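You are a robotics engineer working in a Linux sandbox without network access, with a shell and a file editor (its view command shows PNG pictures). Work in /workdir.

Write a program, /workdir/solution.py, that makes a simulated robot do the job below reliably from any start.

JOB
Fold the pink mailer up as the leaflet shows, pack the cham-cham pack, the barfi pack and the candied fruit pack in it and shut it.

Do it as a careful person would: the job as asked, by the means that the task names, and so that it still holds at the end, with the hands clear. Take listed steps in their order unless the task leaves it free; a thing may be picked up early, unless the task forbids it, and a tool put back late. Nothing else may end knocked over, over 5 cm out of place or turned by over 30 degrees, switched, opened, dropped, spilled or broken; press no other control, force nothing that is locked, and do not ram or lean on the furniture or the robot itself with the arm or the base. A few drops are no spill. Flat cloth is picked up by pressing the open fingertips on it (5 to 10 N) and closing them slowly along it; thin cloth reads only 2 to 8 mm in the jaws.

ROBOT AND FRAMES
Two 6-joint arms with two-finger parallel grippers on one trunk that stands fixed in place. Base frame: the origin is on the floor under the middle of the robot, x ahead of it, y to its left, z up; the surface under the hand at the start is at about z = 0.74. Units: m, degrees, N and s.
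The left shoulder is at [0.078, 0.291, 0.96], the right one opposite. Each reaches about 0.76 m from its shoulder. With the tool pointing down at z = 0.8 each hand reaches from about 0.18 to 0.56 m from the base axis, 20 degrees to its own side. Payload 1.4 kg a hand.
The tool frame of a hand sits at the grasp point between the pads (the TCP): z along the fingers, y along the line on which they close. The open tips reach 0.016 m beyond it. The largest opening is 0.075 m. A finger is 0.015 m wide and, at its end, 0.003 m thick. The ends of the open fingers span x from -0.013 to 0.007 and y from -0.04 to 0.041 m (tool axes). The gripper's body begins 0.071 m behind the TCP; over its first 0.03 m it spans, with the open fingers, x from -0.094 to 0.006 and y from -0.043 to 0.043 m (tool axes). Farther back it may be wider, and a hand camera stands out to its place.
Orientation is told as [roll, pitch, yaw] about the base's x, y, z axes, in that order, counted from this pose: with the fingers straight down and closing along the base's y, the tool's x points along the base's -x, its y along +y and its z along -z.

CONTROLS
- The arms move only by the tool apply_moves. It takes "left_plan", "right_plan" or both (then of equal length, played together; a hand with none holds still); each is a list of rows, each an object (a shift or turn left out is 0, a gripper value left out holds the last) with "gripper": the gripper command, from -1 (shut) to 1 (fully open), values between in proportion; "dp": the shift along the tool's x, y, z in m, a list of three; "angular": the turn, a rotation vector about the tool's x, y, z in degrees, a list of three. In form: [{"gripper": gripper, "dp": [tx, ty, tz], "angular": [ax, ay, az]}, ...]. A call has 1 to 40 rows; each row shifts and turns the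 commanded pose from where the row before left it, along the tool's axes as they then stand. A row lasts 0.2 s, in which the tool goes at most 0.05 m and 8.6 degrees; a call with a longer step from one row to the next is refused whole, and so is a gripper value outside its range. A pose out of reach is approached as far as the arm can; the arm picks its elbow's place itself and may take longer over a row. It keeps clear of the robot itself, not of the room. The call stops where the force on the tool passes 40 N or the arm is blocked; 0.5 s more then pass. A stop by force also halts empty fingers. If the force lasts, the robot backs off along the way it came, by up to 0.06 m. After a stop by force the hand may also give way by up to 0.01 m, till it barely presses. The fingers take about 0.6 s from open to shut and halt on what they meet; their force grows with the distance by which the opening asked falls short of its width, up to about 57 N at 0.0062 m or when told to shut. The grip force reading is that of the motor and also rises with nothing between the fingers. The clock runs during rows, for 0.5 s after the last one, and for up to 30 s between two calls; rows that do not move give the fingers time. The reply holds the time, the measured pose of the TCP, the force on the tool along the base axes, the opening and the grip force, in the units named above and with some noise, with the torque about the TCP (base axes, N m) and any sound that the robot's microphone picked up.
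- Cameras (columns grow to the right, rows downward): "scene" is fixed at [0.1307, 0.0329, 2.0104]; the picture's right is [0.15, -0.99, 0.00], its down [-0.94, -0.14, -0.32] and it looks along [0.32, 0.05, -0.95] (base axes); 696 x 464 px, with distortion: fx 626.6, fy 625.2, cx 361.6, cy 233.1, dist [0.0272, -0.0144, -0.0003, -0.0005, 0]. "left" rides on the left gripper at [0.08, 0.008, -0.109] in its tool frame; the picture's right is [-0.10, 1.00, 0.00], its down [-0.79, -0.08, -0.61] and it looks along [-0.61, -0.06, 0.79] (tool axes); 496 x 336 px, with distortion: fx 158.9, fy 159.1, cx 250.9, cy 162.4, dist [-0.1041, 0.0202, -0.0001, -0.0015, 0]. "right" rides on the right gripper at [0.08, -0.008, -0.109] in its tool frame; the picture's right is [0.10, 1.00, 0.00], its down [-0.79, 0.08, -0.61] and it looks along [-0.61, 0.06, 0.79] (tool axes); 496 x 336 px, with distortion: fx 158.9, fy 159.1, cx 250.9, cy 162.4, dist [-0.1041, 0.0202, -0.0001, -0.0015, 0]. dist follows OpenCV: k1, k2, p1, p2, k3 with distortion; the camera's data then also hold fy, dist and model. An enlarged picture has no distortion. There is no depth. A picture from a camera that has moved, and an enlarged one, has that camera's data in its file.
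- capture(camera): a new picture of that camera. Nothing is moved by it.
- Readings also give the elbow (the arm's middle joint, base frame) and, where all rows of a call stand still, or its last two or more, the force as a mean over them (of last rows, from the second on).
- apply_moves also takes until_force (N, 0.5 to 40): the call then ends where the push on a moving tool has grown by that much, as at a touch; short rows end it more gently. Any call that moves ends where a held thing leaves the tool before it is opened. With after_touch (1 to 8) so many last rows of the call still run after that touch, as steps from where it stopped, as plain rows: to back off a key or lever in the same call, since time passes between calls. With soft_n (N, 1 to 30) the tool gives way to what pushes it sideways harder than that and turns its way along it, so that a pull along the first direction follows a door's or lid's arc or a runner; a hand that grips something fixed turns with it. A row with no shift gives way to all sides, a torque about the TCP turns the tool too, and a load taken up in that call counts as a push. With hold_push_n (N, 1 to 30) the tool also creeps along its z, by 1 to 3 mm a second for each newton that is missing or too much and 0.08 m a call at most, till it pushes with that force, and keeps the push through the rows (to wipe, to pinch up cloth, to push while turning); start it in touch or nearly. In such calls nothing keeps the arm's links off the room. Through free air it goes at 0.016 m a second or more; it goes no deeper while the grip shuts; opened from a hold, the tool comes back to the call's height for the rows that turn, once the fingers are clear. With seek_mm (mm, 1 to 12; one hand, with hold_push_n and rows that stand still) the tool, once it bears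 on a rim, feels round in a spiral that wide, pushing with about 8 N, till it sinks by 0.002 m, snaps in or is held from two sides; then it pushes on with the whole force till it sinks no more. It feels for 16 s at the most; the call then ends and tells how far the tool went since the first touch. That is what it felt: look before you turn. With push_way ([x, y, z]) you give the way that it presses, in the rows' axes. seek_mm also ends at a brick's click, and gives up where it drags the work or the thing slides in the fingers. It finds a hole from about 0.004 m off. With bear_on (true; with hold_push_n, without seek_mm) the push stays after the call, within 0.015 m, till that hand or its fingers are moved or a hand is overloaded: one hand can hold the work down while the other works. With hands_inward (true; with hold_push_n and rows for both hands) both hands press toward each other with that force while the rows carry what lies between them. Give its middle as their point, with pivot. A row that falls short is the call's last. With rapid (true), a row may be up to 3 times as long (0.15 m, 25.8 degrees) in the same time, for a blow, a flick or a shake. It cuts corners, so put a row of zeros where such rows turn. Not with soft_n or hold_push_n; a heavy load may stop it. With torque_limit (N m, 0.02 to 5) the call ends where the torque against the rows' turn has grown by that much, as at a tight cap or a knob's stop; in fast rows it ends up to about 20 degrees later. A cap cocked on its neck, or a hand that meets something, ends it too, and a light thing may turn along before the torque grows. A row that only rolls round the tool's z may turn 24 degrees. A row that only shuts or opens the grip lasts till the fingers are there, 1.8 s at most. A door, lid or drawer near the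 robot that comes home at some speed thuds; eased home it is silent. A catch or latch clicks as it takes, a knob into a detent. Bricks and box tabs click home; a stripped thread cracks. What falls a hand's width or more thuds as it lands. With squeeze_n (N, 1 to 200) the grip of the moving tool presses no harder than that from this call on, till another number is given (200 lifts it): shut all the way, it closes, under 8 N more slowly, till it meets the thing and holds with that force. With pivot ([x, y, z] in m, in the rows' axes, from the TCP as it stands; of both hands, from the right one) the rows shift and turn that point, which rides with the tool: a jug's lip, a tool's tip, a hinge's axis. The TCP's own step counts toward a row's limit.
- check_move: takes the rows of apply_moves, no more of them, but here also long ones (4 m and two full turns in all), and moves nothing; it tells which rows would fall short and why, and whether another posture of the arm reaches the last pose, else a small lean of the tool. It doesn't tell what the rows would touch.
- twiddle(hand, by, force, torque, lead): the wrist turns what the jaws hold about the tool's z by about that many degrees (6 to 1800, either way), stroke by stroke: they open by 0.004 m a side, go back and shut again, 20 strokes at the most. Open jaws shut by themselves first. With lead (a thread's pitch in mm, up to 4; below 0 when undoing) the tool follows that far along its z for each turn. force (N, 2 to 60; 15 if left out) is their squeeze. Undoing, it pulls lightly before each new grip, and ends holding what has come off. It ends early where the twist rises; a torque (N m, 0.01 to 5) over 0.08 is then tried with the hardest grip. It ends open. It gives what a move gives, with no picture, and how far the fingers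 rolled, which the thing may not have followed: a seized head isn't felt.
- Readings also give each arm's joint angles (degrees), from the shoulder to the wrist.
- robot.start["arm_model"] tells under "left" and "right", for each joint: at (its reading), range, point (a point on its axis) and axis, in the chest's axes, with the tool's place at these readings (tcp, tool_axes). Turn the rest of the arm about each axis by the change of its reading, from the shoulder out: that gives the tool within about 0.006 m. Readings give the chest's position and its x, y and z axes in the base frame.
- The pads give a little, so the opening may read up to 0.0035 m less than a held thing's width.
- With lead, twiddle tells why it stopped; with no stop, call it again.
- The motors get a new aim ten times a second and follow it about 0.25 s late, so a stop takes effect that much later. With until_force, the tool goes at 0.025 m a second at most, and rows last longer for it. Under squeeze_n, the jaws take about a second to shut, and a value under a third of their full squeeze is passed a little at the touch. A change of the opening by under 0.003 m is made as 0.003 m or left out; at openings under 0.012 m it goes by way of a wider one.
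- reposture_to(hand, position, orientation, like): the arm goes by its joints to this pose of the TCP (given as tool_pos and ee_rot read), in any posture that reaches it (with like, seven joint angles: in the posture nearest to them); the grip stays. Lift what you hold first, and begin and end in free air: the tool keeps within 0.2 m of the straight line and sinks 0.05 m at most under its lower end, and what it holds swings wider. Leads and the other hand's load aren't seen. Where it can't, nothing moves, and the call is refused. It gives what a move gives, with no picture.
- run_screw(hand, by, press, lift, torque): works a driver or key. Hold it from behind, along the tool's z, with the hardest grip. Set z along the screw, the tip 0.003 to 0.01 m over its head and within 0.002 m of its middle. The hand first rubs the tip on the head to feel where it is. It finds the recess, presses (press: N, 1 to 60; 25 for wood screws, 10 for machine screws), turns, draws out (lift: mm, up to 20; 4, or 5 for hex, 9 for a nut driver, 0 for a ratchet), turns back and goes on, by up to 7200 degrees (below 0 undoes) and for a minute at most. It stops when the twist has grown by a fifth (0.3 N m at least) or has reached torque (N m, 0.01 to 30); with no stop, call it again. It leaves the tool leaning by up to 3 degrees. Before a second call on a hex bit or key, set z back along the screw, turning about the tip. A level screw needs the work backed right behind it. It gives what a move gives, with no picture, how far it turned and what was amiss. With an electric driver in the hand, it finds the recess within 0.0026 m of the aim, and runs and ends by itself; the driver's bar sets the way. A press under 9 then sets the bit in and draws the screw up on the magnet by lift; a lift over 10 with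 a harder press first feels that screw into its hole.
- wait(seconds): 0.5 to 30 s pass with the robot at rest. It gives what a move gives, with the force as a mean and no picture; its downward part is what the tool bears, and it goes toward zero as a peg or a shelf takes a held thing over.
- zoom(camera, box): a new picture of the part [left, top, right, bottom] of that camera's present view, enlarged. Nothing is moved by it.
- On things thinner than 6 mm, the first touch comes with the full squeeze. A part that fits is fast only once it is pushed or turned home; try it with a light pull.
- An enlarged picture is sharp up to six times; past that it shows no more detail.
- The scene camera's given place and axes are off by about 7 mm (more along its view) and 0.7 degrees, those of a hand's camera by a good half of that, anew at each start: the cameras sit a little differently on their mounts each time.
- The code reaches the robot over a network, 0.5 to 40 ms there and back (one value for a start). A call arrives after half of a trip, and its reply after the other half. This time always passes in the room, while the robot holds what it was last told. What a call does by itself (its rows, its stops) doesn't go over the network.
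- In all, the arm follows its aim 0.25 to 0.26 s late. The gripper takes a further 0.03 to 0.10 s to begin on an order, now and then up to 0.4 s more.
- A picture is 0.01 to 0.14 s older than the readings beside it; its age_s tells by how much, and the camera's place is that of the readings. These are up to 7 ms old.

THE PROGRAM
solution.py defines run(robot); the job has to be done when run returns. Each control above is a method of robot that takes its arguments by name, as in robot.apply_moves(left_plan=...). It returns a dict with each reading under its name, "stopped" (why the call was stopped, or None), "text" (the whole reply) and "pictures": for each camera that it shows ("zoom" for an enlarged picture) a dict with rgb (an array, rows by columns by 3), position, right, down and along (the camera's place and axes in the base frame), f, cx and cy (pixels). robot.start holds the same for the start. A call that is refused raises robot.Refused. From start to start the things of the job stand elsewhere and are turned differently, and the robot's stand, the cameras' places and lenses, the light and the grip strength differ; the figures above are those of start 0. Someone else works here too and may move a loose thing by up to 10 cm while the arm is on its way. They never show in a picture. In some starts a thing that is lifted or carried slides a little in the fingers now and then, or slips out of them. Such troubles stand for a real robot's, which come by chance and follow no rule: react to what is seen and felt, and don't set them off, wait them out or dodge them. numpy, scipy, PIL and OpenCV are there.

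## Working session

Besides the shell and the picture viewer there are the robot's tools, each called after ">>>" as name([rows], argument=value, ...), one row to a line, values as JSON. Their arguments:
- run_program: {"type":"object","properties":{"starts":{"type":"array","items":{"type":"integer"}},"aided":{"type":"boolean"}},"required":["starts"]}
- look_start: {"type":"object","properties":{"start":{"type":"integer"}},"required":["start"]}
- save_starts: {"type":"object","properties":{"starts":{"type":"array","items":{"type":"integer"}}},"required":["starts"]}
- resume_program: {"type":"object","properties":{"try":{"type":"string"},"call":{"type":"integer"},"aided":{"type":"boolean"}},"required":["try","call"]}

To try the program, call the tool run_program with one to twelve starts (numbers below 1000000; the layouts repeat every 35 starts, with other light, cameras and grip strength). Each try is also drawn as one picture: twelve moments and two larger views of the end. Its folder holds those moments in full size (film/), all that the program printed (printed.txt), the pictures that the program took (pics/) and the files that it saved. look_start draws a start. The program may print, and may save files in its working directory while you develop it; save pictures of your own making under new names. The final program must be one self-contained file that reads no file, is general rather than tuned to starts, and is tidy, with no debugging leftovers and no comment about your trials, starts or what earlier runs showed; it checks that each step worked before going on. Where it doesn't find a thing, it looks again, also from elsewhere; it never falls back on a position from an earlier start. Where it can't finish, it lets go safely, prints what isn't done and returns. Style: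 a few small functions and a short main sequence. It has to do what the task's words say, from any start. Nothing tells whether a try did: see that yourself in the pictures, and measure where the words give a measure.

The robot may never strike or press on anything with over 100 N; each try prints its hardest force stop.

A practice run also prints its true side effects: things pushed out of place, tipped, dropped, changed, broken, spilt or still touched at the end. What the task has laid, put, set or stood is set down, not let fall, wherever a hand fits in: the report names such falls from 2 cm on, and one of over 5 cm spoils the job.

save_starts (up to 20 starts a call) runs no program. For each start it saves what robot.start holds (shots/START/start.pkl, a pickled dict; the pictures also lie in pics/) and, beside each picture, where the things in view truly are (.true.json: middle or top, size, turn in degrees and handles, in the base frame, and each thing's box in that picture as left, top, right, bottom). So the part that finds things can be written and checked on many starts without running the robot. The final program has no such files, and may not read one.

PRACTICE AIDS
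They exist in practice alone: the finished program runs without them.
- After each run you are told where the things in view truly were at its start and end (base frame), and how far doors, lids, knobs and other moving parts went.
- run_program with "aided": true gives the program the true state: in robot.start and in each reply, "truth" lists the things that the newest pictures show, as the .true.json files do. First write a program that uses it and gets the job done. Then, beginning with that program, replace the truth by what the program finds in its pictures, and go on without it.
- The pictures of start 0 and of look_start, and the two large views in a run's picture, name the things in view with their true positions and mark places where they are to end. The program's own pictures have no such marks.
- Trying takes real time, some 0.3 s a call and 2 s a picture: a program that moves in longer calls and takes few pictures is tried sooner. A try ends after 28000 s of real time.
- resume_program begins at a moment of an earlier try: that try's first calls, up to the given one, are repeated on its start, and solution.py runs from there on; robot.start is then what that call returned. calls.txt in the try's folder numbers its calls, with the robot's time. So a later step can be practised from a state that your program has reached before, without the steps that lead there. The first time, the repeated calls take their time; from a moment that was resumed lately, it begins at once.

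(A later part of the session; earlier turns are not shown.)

```bash
cd /workdir; ls; ls src dev tools; wc -l src/* dev/*
```

```text
__pycache__
dev
pics
runs
shots
solution.py
src
start0
tools
view
dev:
e1.py
e10.py
e11.py
e12.py
e13.py
e14.py
e15.py
e16.py
e17.py
e18.py
e19.py
e2.py
e20.py
e21.py
e22.py
e23.py
e24.py
e25.py
e26.py
e27.py
e28.py
e29.py
e3.py
e4.py
e5.py
e6.py
e7.py
e8.py
e9.py
hooks.py
kin.py
lib0.py
side.py

src:
a_core.py
b_model.py
c_calib.py
d_fold.py

tools:
a1.py
a2.py
build.sh
geo.py
hp.py
last.sh
maps.py
mm.py
mont.py
off.py
rect.py
summ.py
  317 src/a_core.py
   98 src/b_model.py
  135 src/c_calib.py
   81 src/d_fold.py
   28 dev/e1.py
   22 dev/e10.py
   18 dev/e11.py
   21 dev/e12.py
   18 dev/e13.py
   10 dev/e14.py
   11 dev/e15.py
   26 dev/e16.py
    8 dev/e17.py
   29 dev/e18.py
   24 dev/e19.py
   20 dev/e2.py
   44 dev/e20.py
   24 dev/e21.py
   16 dev/e22.py
   37 dev/e23.py
   20 dev/e24.py
    5 dev/e25.py
   12 dev/e26.py
   20 dev/e27.py
   17 dev/e28.py
   13 dev/e29.py
   13 dev/e3.py
    9 dev/e4.py
   11 dev/e5.py
   20 dev/e6.py
   12 dev/e7.py
   17 dev/e8.py
   18 dev/e9.py
   83 dev/hooks.py
   21 dev/kin.py
   60 dev/lib0.py
   34 dev/side.py
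 1372 total
```

```bash
cd /workdir; cat src/a_core.py src/b_model.py
```

```text
"""Fold the pink mailer, pack the three packs in it and shut it.

Lengths are in millimetres and angles in degrees. A pose is a 4 x 4 matrix. The mailer's own frame has its
origin under the middle of its floor, u along the long side, v toward the lid and z up.
"""
import re

import cv2
import numpy as np
from scipy.ndimage import map_coordinates
from scipy.optimize import least_squares
from scipy.spatial.transform import Rotation

TABLE = 740.0
CARD = 3.0
TIP = 16.0
JOINTS = [0, 1, 3, 4, 5, 6]
X, Y, Z = np.eye(3)


class Failed(Exception):
    """A step did not work out."""


# ---------------------------------------------------------------- poses

def rot(vector):
    return cv2.Rodrigues(np.radians(np.asarray(vector, float)))[0]


def rot_vector(matrix):
    return np.degrees(Rotation.from_matrix(matrix[:3, :3]).as_rotvec())


def pose(position=(0, 0, 0), rotation=np.eye(3)):
    result = np.eye(4)
    result[:3, :3], result[:3, 3] = rotation, position
    return result


def turn_about(point, vector):
    rotation = rot(vector)
    return pose(point - rotation @ point, rotation)


def nudge(six):
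    return pose(six[:3], rot(six[3:]))


def inverse(frame):
    return pose(-frame[:3, :3].T @ frame[:3, 3], frame[:3, :3].T)


def place(frame, points):
    return np.asarray(points, float) @ frame[:3, :3].T + frame[:3, 3]


def unit(vector):
    vector = np.asarray(vector, float)
    return vector / (np.linalg.norm(vector, axis=-1, keepdims=True) + 1e-12)


def blend(a, b, share):
    return pose(a[:3, 3] + share * (b[:3, 3] - a[:3, 3]),
                rot(share * rot_vector(b[:3, :3] @ a[:3, :3].T)) @ a[:3, :3])


def aim(position, fingers, camera):
    """Pose of the fingertips with the fingers along one direction and the camera's stick toward another."""
    z = unit(fingers)
    y = unit(np.cross(z, camera))
    return pose(position, np.column_stack([np.cross(y, z), y, z]))


def heading(angle):
    return np.array([np.cos(np.radians(angle)), np.sin(np.radians(angle)), 0])


def wrap(angle):
    return (angle + 180) % 360 - 180


def gap(a, b):
    return np.linalg.norm(a[:3, 3] - b[:3, 3]), np.linalg.norm(rot_vector(a[:3, :3] @ b[:3, :3].T))


# ---------------------------------------------------------------- arms

class Hand:
    """One arm: its kinematics, its calibration and what it was last told."""

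    def __init__(self, start, name):
        model = start["arm_model"][name]
        chest = np.array(start["chest position"])
        self.name, self.side = name, 1 if name == "left" else -1
        self.zero, self.range = np.array(model["at"])[JOINTS], np.array(model["range"])[JOINTS]
        self.range[2, 0] = 18
        self.points = 1000 * (np.array(model["point"])[JOINTS] + chest)
        self.axes = unit(np.array(model["axis"])[JOINTS])
        self.tool = pose(1000 * (model["tcp"] + chest), Rotation.from_matrix(np.array(model["tool_axes"]).T).as_matrix())
        self.offsets, self.base = np.zeros(6), np.eye(4)
        self.lead, self.load, self.doubt, self.opening = np.zeros(6), np.zeros(6), 0.5, 75.0
        self.read(start)
        self.goal, self.command = self.q.copy(), self.reading
        self.mount = inverse(self.tips()) @ camera_pose(start["pictures"][name])

    def read(self, reply):
        rotation = Rotation.from_euler("xyz", reply[self.name + "_ee_rot"], degrees=True).as_matrix()
        self.reading = pose(1000 * np.array(reply[self.name + "_tool_pos"]), rotation @ np.diag([-1, 1, -1]))
        self.q = self.solve(self.reading, np.array(reply[self.name + "_joint angles"])[JOINTS])[0]
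        self.width = 1000 * reply[self.name + "_gripper_width"]
        self.force = np.array(reply[self.name + "_ft_force"])

    def chain(self, q):
        """Tool pose, joint points and joint axes as the motors reckon them."""
        frame, points, axes = np.eye(4), [], []
        for point, axis, angle in zip(self.points, self.axes, q - self.zero):
            points.append(place(frame, point))
            axes.append(frame[:3, :3] @ axis)
            frame = frame @ turn_about(point, axis * angle)
        return frame @ self.tool, np.array(points), np.array(axes)

    def solve(self, target, q):
        """Joint angles for a tool pose, and by how much they miss it."""
        for _ in range(40):
            tool, points, axes = self.chain(q)
            error = np.r_[target[:3, 3] - tool[:3, 3], 2 * rot_vector(target[:3, :3] @ tool[:3, :3].T)]
            miss = np.linalg.norm(error)
            if miss < 0.03:
                break
            jacobian = np.vstack([np.radians(np.cross(axes, tool[:3, 3] - points)).T, 2 * axes.T])
            step = np.linalg.solve(jacobian.T @ jacobian + (0.005 + 0.02 * miss) * np.eye(6), jacobian.T @ error)
            q = np.clip(q + step, *self.range.T)
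        return q, miss

    def tips(self, q=None):
        """True pose of the point between the fingertips."""
        return self.base @ self.chain((self.q if q is None else q) + self.offsets)[0] @ pose(TIP * Z)

    def joints_for(self, tips, q):
        q, miss = self.solve(inverse(self.base) @ tips @ pose(-TIP * Z), q + self.offsets)
        return q - self.offsets, miss

    def friction(self, q):
        """How far each joint trails its aim."""
        points = self.chain(q)[1]
        reach = np.linalg.norm((points[4] - points[0])[:2])
        return np.array([0.31, 0.25 + reach / 700, 0.42, 0.2, 0.48, 0.43])

    def give(self, q, load):
        """How far each joint gives way when the fingertips exert a force (N) and a torque (N m)."""
        tool, points, axes = self.chain(q)
        levers = np.cross(axes, place(tool, TIP * Z) - points) / 1000
        return np.degrees((levers @ load[:3] + axes @ load[3:]) / STIFFNESS)

    def commands(self, path):
        """Tool poses to command so that the soft joints follow a path of fingertip poses, loads and openings."""
        result, q, lead = [], self.goal, self.lead
        for target, load, opening in path:
            new, miss = self.joints_for(target, q)
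            if miss > 6:
                raise Failed(f"the {self.name} hand cannot reach {target[:3, 3].round()}")
            lead, q = np.clip(lead + (new - q) / 0.12, -1, 1), new
            aimed = np.clip(q + lead * self.friction(q) - SAG + self.give(q, load), *self.range.T)
            result.append((self.chain(aimed)[0], q, lead, load, opening))
        return result

    def resync(self):
        """After a move through free air, correct the record of the commanded pose by where the arm came to rest."""
        implied = self.chain(self.q + self.lead * self.friction(self.q) - SAG)[0]
        self.command = blend(self.command, implied, self.doubt)
        self.doubt = max(0.15, self.doubt / (1 + self.doubt))


SAG = np.array([0, 0.05, 0.3, 0.1, 0, 0])
STIFFNESS = np.array([80, 80, 80, 10, 10, 10])


def camera_pose(picture):
    axes = np.column_stack([picture["right"], picture["down"], picture["along"]])
    return pose(1000 * np.array(picture["position"]), Rotation.from_matrix(axes).as_matrix())


def row_between(a, b):
    step = inverse(a) @ b
    return {"dp": (step[:3, 3] / 1000).tolist(), "angular": rot_vector(step).tolist()}


class Rig:
    """The robot with both hands and its cameras."""

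    def __init__(self, robot):
        self.robot = robot
        self.left, self.right = self.hands = Hand(robot.start, "left"), Hand(robot.start, "right")
        self.scene = camera_pose(robot.start["pictures"]["scene"])
        self.lenses = {name: {k: v for k, v in p.items() if k != "rgb"} for name, p in robot.start["pictures"].items()}
        self.reply = None

    def move(self, plans, step=25.0, grip=None, rest=0, free=False, **options):
        """Lead hands through stations, at so many mm a row; plans maps a hand to a station or to a list of them.

        A station is a fingertip pose, or a tuple of such a pose, the load that the hand is to exert there and
        perhaps its opening.
        """
        def station(hand, target, load=(), opening=None):
            return target, np.r_[load, np.zeros(6)][:6], hand.opening if opening is None else opening

        for hand, opening in (grip or {}).items():
            hand.opening = opening
        plans = {h: [station(h, h.tips(h.goal), h.load)] + [station(h, *(s if isinstance(s, tuple) else [s]))
                                                            for s in (p if isinstance(p, list) else [p])]
                 for h, p in plans.items()}
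        length = max(map(len, plans.values()))
        plans = {h: p + p[-1:] * (length - len(p)) for h, p in plans.items()}
        paths = {h: [] for h in plans}
        for i in range(1, length):
            gaps = np.array([[*gap(p[i - 1][0], p[i][0]), np.linalg.norm(p[i][1] - p[i - 1][1])] for p in plans.values()])
            count = max(1, int(np.ceil((gaps / [step, min(7, step), 2.5]).max() - 0.01)))
            for hand, p in plans.items():
                (a, *from_a), (b, *to_b) = p[i - 1:i + 1]
                paths[hand] += [(blend(a, b, t), *(x + t * (y - x) for x, y in zip(from_a, to_b)))
                                for t in np.arange(1, count + 1) / count]
        done = self.play(self.in_short_rows({h: h.commands(p + p[-1:] * rest) for h, p in paths.items()}), **options)
        if done and free:
            for hand in plans:
                hand.resync()
        return done

    @staticmethod
    def in_short_rows(commands):
        rows = {hand: [] for hand in commands}
        last = {hand: hand.command for hand in commands}
        for steps in zip(*commands.values()):
            gaps = np.array([gap(last[hand], s[0]) for hand, s in zip(commands, steps)]).max(0)
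            count = int(max(gaps[0] / 48, gaps[1] / 8.3)) + 1
            for hand, (target, *state) in zip(commands, steps):
                rows[hand] += [(blend(last[hand], target, (k + 1) / count), *state) for k in range(count)]
                last[hand] = target
        return rows

    def play(self, rows, **options):
        """Send the rows; returns False if the robot ended them early."""
        for first in range(0, len(next(iter(rows.values()))), 40):
            parts = {hand: steps[first:first + 40] for hand, steps in rows.items()}
            plans = {hand.name + "_plan": [dict(row_between(before, s[0]), gripper=s[-1] / 37.5 - 1)
                                           for before, s in zip([hand.command] + [s[0] for s in part], part)]
                     for hand, part in parts.items()}
            self.reply = self.robot.apply_moves(**plans, **options)
            short = re.search(r"(\w+) hand out of reach.*?row (\d+).*?short by ([\d.]+) m and ([\d.]+) deg", self.reply["text"])
            for hand, part in parts.items():
                part = part[:int(short[2])] if short else part
                before = part[-2][0] if len(part) > 1 else hand.command
                hand.command, hand.goal, hand.lead, hand.load, hand.opening = part[-1]
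                if short and short[1] == hand.name:
                    missing = np.array([1000 * float(short[3]), float(short[4])]) / np.maximum(gap(before, hand.command), 1)
                    hand.command, hand.doubt = blend(hand.command, before, min(1, missing.max())), 1.0
            for hand in self.hands:
                hand.read(self.reply)
                if self.reply["stopped"]:
                    hand.command, hand.goal, hand.doubt = hand.reading, hand.q, 1.0
                    hand.lead, hand.load = np.zeros((2, 6))
            if short or self.reply["stopped"]:
                return False
        return True

    def view(self, hand=None, centre=None, radius=None):
        """A new picture of a hand's camera or of the scene camera, enlarged about a point if one is given."""
        name = hand.name if hand else "scene"
        frame = hand.tips() @ hand.mount if hand else self.scene
        if centre is None:
            return View(self.robot.capture(camera=name)["pictures"][name], frame, hand)
        lens = self.lenses[name]
        size = np.array([696, 464] if hand is None else [496, 336])
        half = np.minimum(size / size[1] * radius * lens["f"] / np.linalg.norm(centre - frame[:3, 3]), size / 2)
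        middle = np.clip(project(lens, frame, [centre])[0], half, size - half)
        box = [int(b) for b in np.r_[middle - half, middle + half]]
        return View(self.robot.zoom(camera=name, box=box)["pictures"]["zoom"], frame, hand)


# ---------------------------------------------------------------- pictures

def project(lens, frame, points):
    local = place(inverse(frame), points)
    x, y = (local[..., i] / np.maximum(local[..., 2], 1) for i in (0, 1))
    if "dist" in lens:
        k1, k2, p1, p2 = lens["dist"][:4]
        r = np.minimum(x * x + y * y, 9)
        f = 1 + k1 * r + k2 * r * r
        x, y = x * f + 2 * p1 * x * y + p2 * (r + 2 * x * x), y * f + p1 * (r + 2 * y * y) + 2 * p2 * x * y
    return np.stack([lens["cx"] + lens["f"] * x, lens["cy"] + lens.get("fy", lens["f"]) * y], -1)


class View:
    """A picture with the pose of its camera."""

    def __init__(self, picture, frame, hand=None):
        self.lens = {k: v for k, v in picture.items() if k != "rgb"}
        self.frame, self.hand = frame, hand
        self.q = None if hand is None else hand.q.copy()
        self.rgb = np.asarray(picture["rgb"])[..., :3]

    def project(self, points, frame=None):
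        return project(self.lens, self.frame if frame is None else frame, points)

    def sample(self, pixels, blur=0.6):
        """Colours at pixels; NaN outside the picture."""
        image = cv2.GaussianBlur(self.rgb.astype(np.float32), (0, 0), blur)
        where = [pixels[..., 1], pixels[..., 0]]
        return np.stack([map_coordinates(image[..., i], where, order=1, cval=np.nan) for i in range(3)], -1)


def magenta(colours):
    return (colours[..., 0] + colours[..., 2]) / 2 - colours[..., 1]


def pinkness(colours):
    return magenta(colours) / (colours.mean(-1) + 25)


# ---------------------------------------------------------------- the mailer

def panels():
    """Name -> (parent, a point of the crease, its axis, outline) in the flat blank, parents first."""
    def both(half):
        return half + [(-u, v) for u, v in half[::-1]]

    ear = [(85, 55), (130, 55), (133.5, 59), (133.5, 92.3), (109, 106.7), (85, 107.4)]
    result = {
        "floor": (None, (0, 0), X, both([(88.3, -51.5), (88.3, 51.5)])),
        "front": ("floor", (0, -51.5), -X, both([(4, -99.6), (8.8, -103.5), (10.5, -109.3), (86, -109.3), (86, -51.5)])),
        "back": ("floor", (0, 51.5), X, both([(86, 51.5), (86, 110)])),
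        "lid": ("back", (0, 109.5), X, both([(78, 110), (78, 209.5)])),
        "flap": ("lid", (0, 209), X, both([(73, 209.5), (73, 242), (70.3, 252), (63, 259.6), (53, 262.3)])),
    }
    for s in (1, -1):
        def side(outline):
            return [(s * u, v) for u, v in outline[::s]]

        result.update({
            ("front ear", s): ("front", (s * 85, 0), -s * Y, side([(u, -v) for u, v in ear[::-1]])),
            ("back ear", s): ("back", (s * 85, 0), -s * Y, side(ear)),
            ("wing", s): ("lid", (s * 76.7, 0), -s * Y, side(
                [(78, 112.7), (93, 118), (106.5, 130), (126.5, 155.7), (126.5, 186.3), (78, 203.3)])),
            ("outer", s): ("floor", (s * 88.3, 0), -s * Y, side([(88.3, -53), (147, -53), (147, 53), (88.3, 53)])),
            ("top", s): (("outer", s), (s * 146.4, 0), -s * Y, side([(147, -49.2), (153.2, -49), (153.2, 49), (147, 49.2)])),
            ("inner", s): (("top", s), (s * 153.2, 0), -s * Y, side([(153.2, -49), (210.6, -46.3), (210.6, 46.3), (153.2, 49)])),
        })
    return {name: (parent, np.array([*point, CARD / 2]), axis, np.array(outline, float))
            for name, (parent, point, axis, outline) in result.items()}


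PANELS = panels()


def inside(outline, points):
    """Which of the points lie in the polygon."""
    (ax, ay), (bx, by) = outline.T, np.roll(outline, -1, 0).T
    x, y = points[..., 0, None], points[..., 1, None]
    crossing = ((ay > y) != (by > y)) & (x < ax + (y - ay) * (bx - ax) / (by - ay + 1e-9))
    return crossing.sum(-1) % 2 == 1


def on_blank(points):
    return np.any([inside(outline, points) for *_, outline in PANELS.values()], 0)


def rim(outline, spacing):
    """Points along a polygon's sides, clear of the corners, with their outward normals."""
    points, normals = [], []
    for a, b in zip(outline, np.roll(outline, -1, 0)):
        length = np.linalg.norm(b - a)
        if length > 6:
            along = (b - a) / length
            for t in np.linspace(2.5, length - 2.5, int(length / spacing) + 1):
                points.append([*(a + t * along), 0])
                normals.append([along[1], -along[0], 0])
    return np.array(points), np.array(normals)


def blank_rim():
    points, normals = (np.vstack(part) for part in zip(*(rim(p[3], 5) for p in PANELS.values())))
    free = ~on_blank(points + 4 * normals) & ~on_blank(points + 1.5 * normals)
    return points[free] + CARD * Z, normals[free]


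BLANK_RIM = blank_rim()


def on_table(x, y, angle):
    return pose([x, y, TABLE], rot(angle * Z))


def angle_of(frame):
    return np.degrees(np.arctan2(frame[1, 0], frame[0, 0]))


class Box:
    """Where the mailer stands and how far each crease is folded."""

    def __init__(self, frame, angles=None):
        self.frame, self.angles = frame, dict.fromkeys(PANELS, 0.0) | (angles or {})

    def bent(self, angles):
        return Box(self.frame, self.angles | angles)

    def panel(self, name):
        """Pose that takes a panel from its place in the flat blank to where it is now."""
        parent, point, axis, _ = PANELS[name]
        return self.frame if parent is None else self.panel(parent) @ turn_about(point, axis * self.angles[name])

    def at(self, point, name="floor"):
        return place(self.panel(name), point)

    def way(self, vector, name="floor"):
        return self.panel(name)[:3, :3] @ np.asarray(vector, float)
```

```bash
cd /workdir; cat src/c_calib.py src/d_fold.py
```

```text
# ---------------------------------------------------------------- finding the flat blank, calibration

def table_grid(cell, x=(100, 900), y=(-650, 650), height=CARD):
    xs, ys = np.meshgrid(np.arange(*x, cell), np.arange(*y, cell))
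    return np.dstack([xs, ys, np.full(xs.shape, TABLE + height)])


def search_blank(views):
    """Coarse pose of the flat blank and the share of it that is seen pink."""
    grid = table_grid(5)
    pink, wood = np.zeros((2, *grid.shape[:2]), bool)
    for view in views:
        colours = np.nan_to_num(view.sample(view.project(grid)))
        pink |= (pinkness(colours) > 0.06) & (colours.mean(-1) > 55) & (colours[..., 0] > colours[..., 1] + 8)
        wood |= (colours[..., 0] - colours[..., 2] > 15) & (pinkness(colours) < 0.02)
    evidence = np.where(pink, 1, np.where(wood, -1, -0.1)).astype(np.float32)
    local = table_grid(5, (-300, 301), (-300, 301))[..., :2]
    flat = on_blank(local).astype(np.float32)
    area = flat.sum()
    flat = flat * 1.5 - 0.5 * cv2.dilate(flat, np.ones((7, 7)))
    best = (-np.inf, None)
    for angle in range(0, 360, 3):
        template = cv2.warpAffine(flat, cv2.getRotationMatrix2D((60, 60), -angle, 1), flat.shape)
        score = cv2.filter2D(evidence, -1, template, borderType=cv2.BORDER_CONSTANT)
        cell = np.unravel_index(score.argmax(), score.shape)
        best = max(best, (score[cell] / area, on_table(*grid[cell][:2], angle)), key=lambda b: b[0])
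    return best[1], best[0]


def across(view, points, normals, frame=None):
    """Pixels of edge points and the outward unit normals of the edges in the picture."""
    pixels = view.project(points, frame)
    along = unit(view.project(points + np.cross(Z, normals), frame) - pixels)
    return pixels, np.stack([-along[:, 1], along[:, 0]], 1)


def pink_edges(view, pixels, normals, reach):
    """Where pink ends along each normal, and whether it does."""
    steps = np.arange(-reach - 3, reach + 3.1, 0.5)
    colours = np.nan_to_num(view.sample(pixels[:, None] + steps[:, None] * normals[:, None]))
    level, pink = magenta(colours), pinkness(colours)
    valid = (pink[:, :-12] > 0.06) & (pink[:, 12:] < 0.04) & (colours[:, 12:].mean(-1) > 50)
    drop = (level[:, 4:-8] - level[:, 8:-4]) * np.exp(-0.3 * (steps[6:-6] / reach) ** 2)
    rows, peak = np.arange(len(pixels)), np.clip((drop * valid).argmax(1), 1, drop.shape[1] - 2)
    a, b, c = (drop[rows, peak + k] for k in (-1, 0, 1))
    shift = steps[6:-6][peak] + np.clip(0.25 * (a - c) / np.minimum(a + c - 2 * b, -1e-6), -0.5, 0.5)
    return pixels + shift[:, None] * normals, valid[rows, peak] & (b > 5)


def locate_camera(view, blank, reaches=(22, 16, 12, 8, 5, 3, 3)):
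    """Pose of a camera that makes the flat blank's outline fit its picture, or None."""
    points, normals = place(blank, BLANK_RIM[0]), BLANK_RIM[1] @ blank[:3, :3].T
    six = np.zeros(6)
    for reach in reaches:
        pixels, ways = across(view, points, normals, view.frame @ nudge(six))
        found, good = pink_edges(view, pixels, ways, reach)
        if good.sum() < 70:
            return None

        def misfit(six):
            offsets = view.project(points[good], view.frame @ nudge(six)) - found[good]
            return np.r_[(offsets * ways[good]).sum(1), six[:3] / 50, six[3:] / 10]

        fit = least_squares(misfit, six, loss="cauchy", f_scale=reach / 6, x_scale=[5, 5, 5, 1, 1, 1])
        six = fit.x
    return view.frame @ nudge(six) if np.median(np.abs(fit.fun)) < 0.5 else None


def fit_arms(rig, sightings, blank):
    """Joint offsets, bases and camera mounts that explain where the hand cameras saw the blank."""
    given = [(hand.offsets, hand.base, hand.mount) for hand in rig.hands]
    spread = np.r_[[30, 30, 5], np.tile([1, 1, 1, 2, 3, 4, 3, 3, 2, .3, .3, .01, 4, 4, 4, .4, .4, .4], 2)]

    def adopt(values):
        for hand, (offsets, base, mount), own in zip(rig.hands, given, values[3:].reshape(2, 18)):
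            hand.offsets, hand.mount = offsets + own[:6], mount @ nudge(own[12:])
            hand.base = pose(own[6:9]) @ turn_about(hand.points[0], own[9:12]) @ base
        return blank @ pose([*values[:2], 0], rot(values[2] * Z))

    def misfit(values):
        moved, errors = adopt(values), [values / spread]
        for hand, q, seen in sightings:
            error = inverse(hand.tips(q)) @ moved @ seen @ inverse(hand.mount)
            errors += [error[:3, 3] / 0.7, rot_vector(error) / 0.2]
        return np.concatenate(errors)

    fit = least_squares(misfit, np.zeros(len(spread)), loss="soft_l1", f_scale=1.5, x_scale=spread, ftol=1e-4)
    return adopt(fit.x), np.median(np.abs(fit.fun[len(spread):]))


def viewpoints(hand, blank):
    """Varied poses from which a hand's camera sees the blank, all on the hand's own side."""
    centre, result = place(blank, [0, 50, 0]), []
    for forward, sideways, height, roll, pitch, yaw in [
            (20, 130, 150, 10, 0, 0), (-40, 120, 110, 40, -10, 50), (40, 130, 100, 35, -25, -40),
            (-50, 160, 170, 5, 10, -70), (-60, 100, 120, 15, -30, -15), (10, 135, 90, 0, -15, 75),
            (60, 170, 140, 45, 5, 10), (0, 130, 100, 20, 12, 35)]:
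        s = hand.side
        position = [np.clip(centre[0] + forward, 300, 500), np.clip(centre[1], -80, 80) + s * sideways, TABLE + height]
        target = pose(position, rot(-s * roll * X) @ rot(pitch * Y) @ rot(-s * yaw * Z) @ aim(Z, -Z, -X)[:3, :3])
        while hand.joints_for(target, hand.goal)[1] > 1 or hand.joints_for(target, hand.goal)[0][2] < 25:
            target = blend(target, ready(hand), 0.15)
        result.append(target)
    return result


def ready(hand):
    return aim([330, hand.side * 230, TABLE + 170], -Z, -X)


def aside(hand):
    return aim([250, hand.side * 420, TABLE + 230], -Z, -X)


def calibrate(rig):
    """Find the flat blank and use it to calibrate both arms and all cameras; returns its pose."""
    rig.move({hand: aside(hand) for hand in rig.hands}, step=40, free=True)
    for _ in range(3):
        blank, score = search_blank([rig.view()])
        before = locate_camera(rig.view(None, place(blank, [0, 60, 0]), 270), blank)
        sightings = []
        for left, right in zip(*(viewpoints(hand, blank) for hand in rig.hands)):
            rig.move({rig.left: left, rig.right: right}, step=35, rest=1, free=True)
            for hand in rig.hands:
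                seen = locate_camera(rig.view(hand), blank)
                if seen is not None:
                    sightings.append((hand, hand.q, inverse(blank) @ seen))
        rig.move({hand: aside(hand) for hand in rig.hands}, step=40, free=True)
        after = locate_camera(rig.view(None, place(blank, [0, 60, 0]), 270), blank)
        moved, misfit = fit_arms(rig, sightings, blank)
        print("calib", score, len(sightings), misfit, gap(before, after))
        rig.scene = moved @ inverse(blank) @ after
        return moved


# ---------------------------------------------------------------- folding

def lean(frame, point, s, out, back, camera=-Y):
    """Fingertip pose at a point of the mailer, the wrist leaning out to side s and back toward the robot."""
    return frame @ aim(point, [-s * np.tan(np.radians(out)), np.tan(np.radians(back)), -1], camera)


def raised(target, height):
    return pose(height * Z) @ target


def lowest(target):
    """The same pose, shifted so that the lowest corner of the shut fingertips takes the place of their middle."""
    return target @ pose(np.sign(target[2, :3]) * [6, 2.5, 0])


def press(rig, hand, target, force):
    rig.move({hand: raised(target, 30)}, grip={hand: 0}, rest=1, free=True)
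    rig.move({hand: [target, (target, -force * Z)]}, step=8)


def let_go(rig, hand, height=30):
    rig.move({hand: [hand.tips(hand.goal), raised(hand.tips(hand.goal), height)]}, step=12)


def pry(rig, hand, edge, outward, camera, back=0, press_n=19, roll=24, squeeze=12, shove=4):
    """Lift a flat panel by its cut edge: one fingertip stands on the card, the other pad grips the edge."""
    axis = np.cross(outward, Z)
    along = axis * np.sign(axis @ camera)
    foot = edge - 67 * outward + (TABLE + CARD - edge[2]) * Z
    stance = turn_about(foot, -3.5 * axis) @ aim(foot + 37.5 * outward, -Z - np.tan(np.radians(back)) * along, camera)
    stance = raised(stance, 6 * np.sin(np.radians(abs(back))))

    def standing(target, toe, shove=0):
        force = -press_n * Z
        torque = np.cross(foot - target[:3, 3], force) + np.cross(target[:3, 3] - foot, -toe * Z)
        return target, np.r_[force - toe * Z - shove * outward, torque / 1000]

    rig.move({hand: raised(stance, 25)}, grip={hand: 75}, rest=1, free=True)
    rig.move({hand: [stance, standing(stance, 4)]}, step=8)
    stance = pose(-4 * outward) @ stance
    rig.move({hand: standing(stance, 4)}, grip={hand: 0}, rest=4, squeeze_n=squeeze); st(rig, 'squeezed', None, [hand])
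    rolled = [pose(-a * a / 300 * outward) @ turn_about(foot, a * axis) @ stance for a in np.linspace(3, roll, 7)]
    rig.move({hand: [standing(stance, 4, shove)] + [standing(target, -3, shove) for target in rolled]}, step=5); st(rig, 'rolled', None, [hand])
    rig.move({hand: [rolled[-1], raised(rolled[-1], 4)]}, grip={hand: 75}, squeeze_n=200)
    rig.move({hand: raised(turn_about(foot, -roll * axis) @ rolled[-1], 60)}); st(rig, 'off', None, [hand])


def by_pad(target, behind, opening):
    """The same pose, shifted so that the pad on the side `behind` takes the place of the fingertips' middle."""
    return target @ pose([6 * np.sign(target[2, 0]) * min(1, 6 * abs(target[2, 0])), -np.sign(target[:3, 1] @ behind) * opening / 2, 0])


def swing(box, name, spot, stance, angles, push=0.0, seat=0.0):
    """Stations for a fingertip behind a spot of a panel as that turns about its crease."""
    _, crease, axis, _ = PANELS[name]
    path = []
    for angle in angles:
        bent = box.bent({name: angle})
        point = place(inverse(box.frame), bent.at([*spot, 0], name))
        force = push * Z - seat * np.clip((60 - angle) / 30, 0, 1) * np.cross(Z, axis)
        path.append((stance(np.maximum(point, [-999, -999, 1.5]), angle), bent.way(force, name)))
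    return path


def drag(rig, frame, goal, spots, force=5):
    """Slide the flat blank toward a goal under two fingertips."""
    def on(blank, hand):
        return lowest(lean(pose(place(blank, [*spots[hand], CARD]), rot(-90 * Z)), (0, 0, 0), -hand.side, 12, 8))

    rig.move({hand: raised(on(frame, hand), 25) for hand in spots}, grip=dict.fromkeys(spots, 0), step=35, rest=1, free=True)
    rig.move({hand: [on(frame, hand), (on(frame, hand), -force * Z)] for hand in spots}, step=10)
    steps = [blend(frame, goal, share) for share in np.linspace(0, 1, 9)]
    paths = {}
    for hand in spots:
        ways = [unit(on(b, hand)[:3, 3] - on(a, hand)[:3, 3]) for a, b in zip(steps, steps[1:])]
        paths[hand] = [(on(blank, hand), force * (0.55 * way - Z)) for blank, way in zip(steps[1:], ways)]
    rig.move(paths, step=8, rest=1)
    rig.move({hand: [on(goal, hand), raised(on(goal, hand), 30)] for hand in spots}, step=15, free=True)
```

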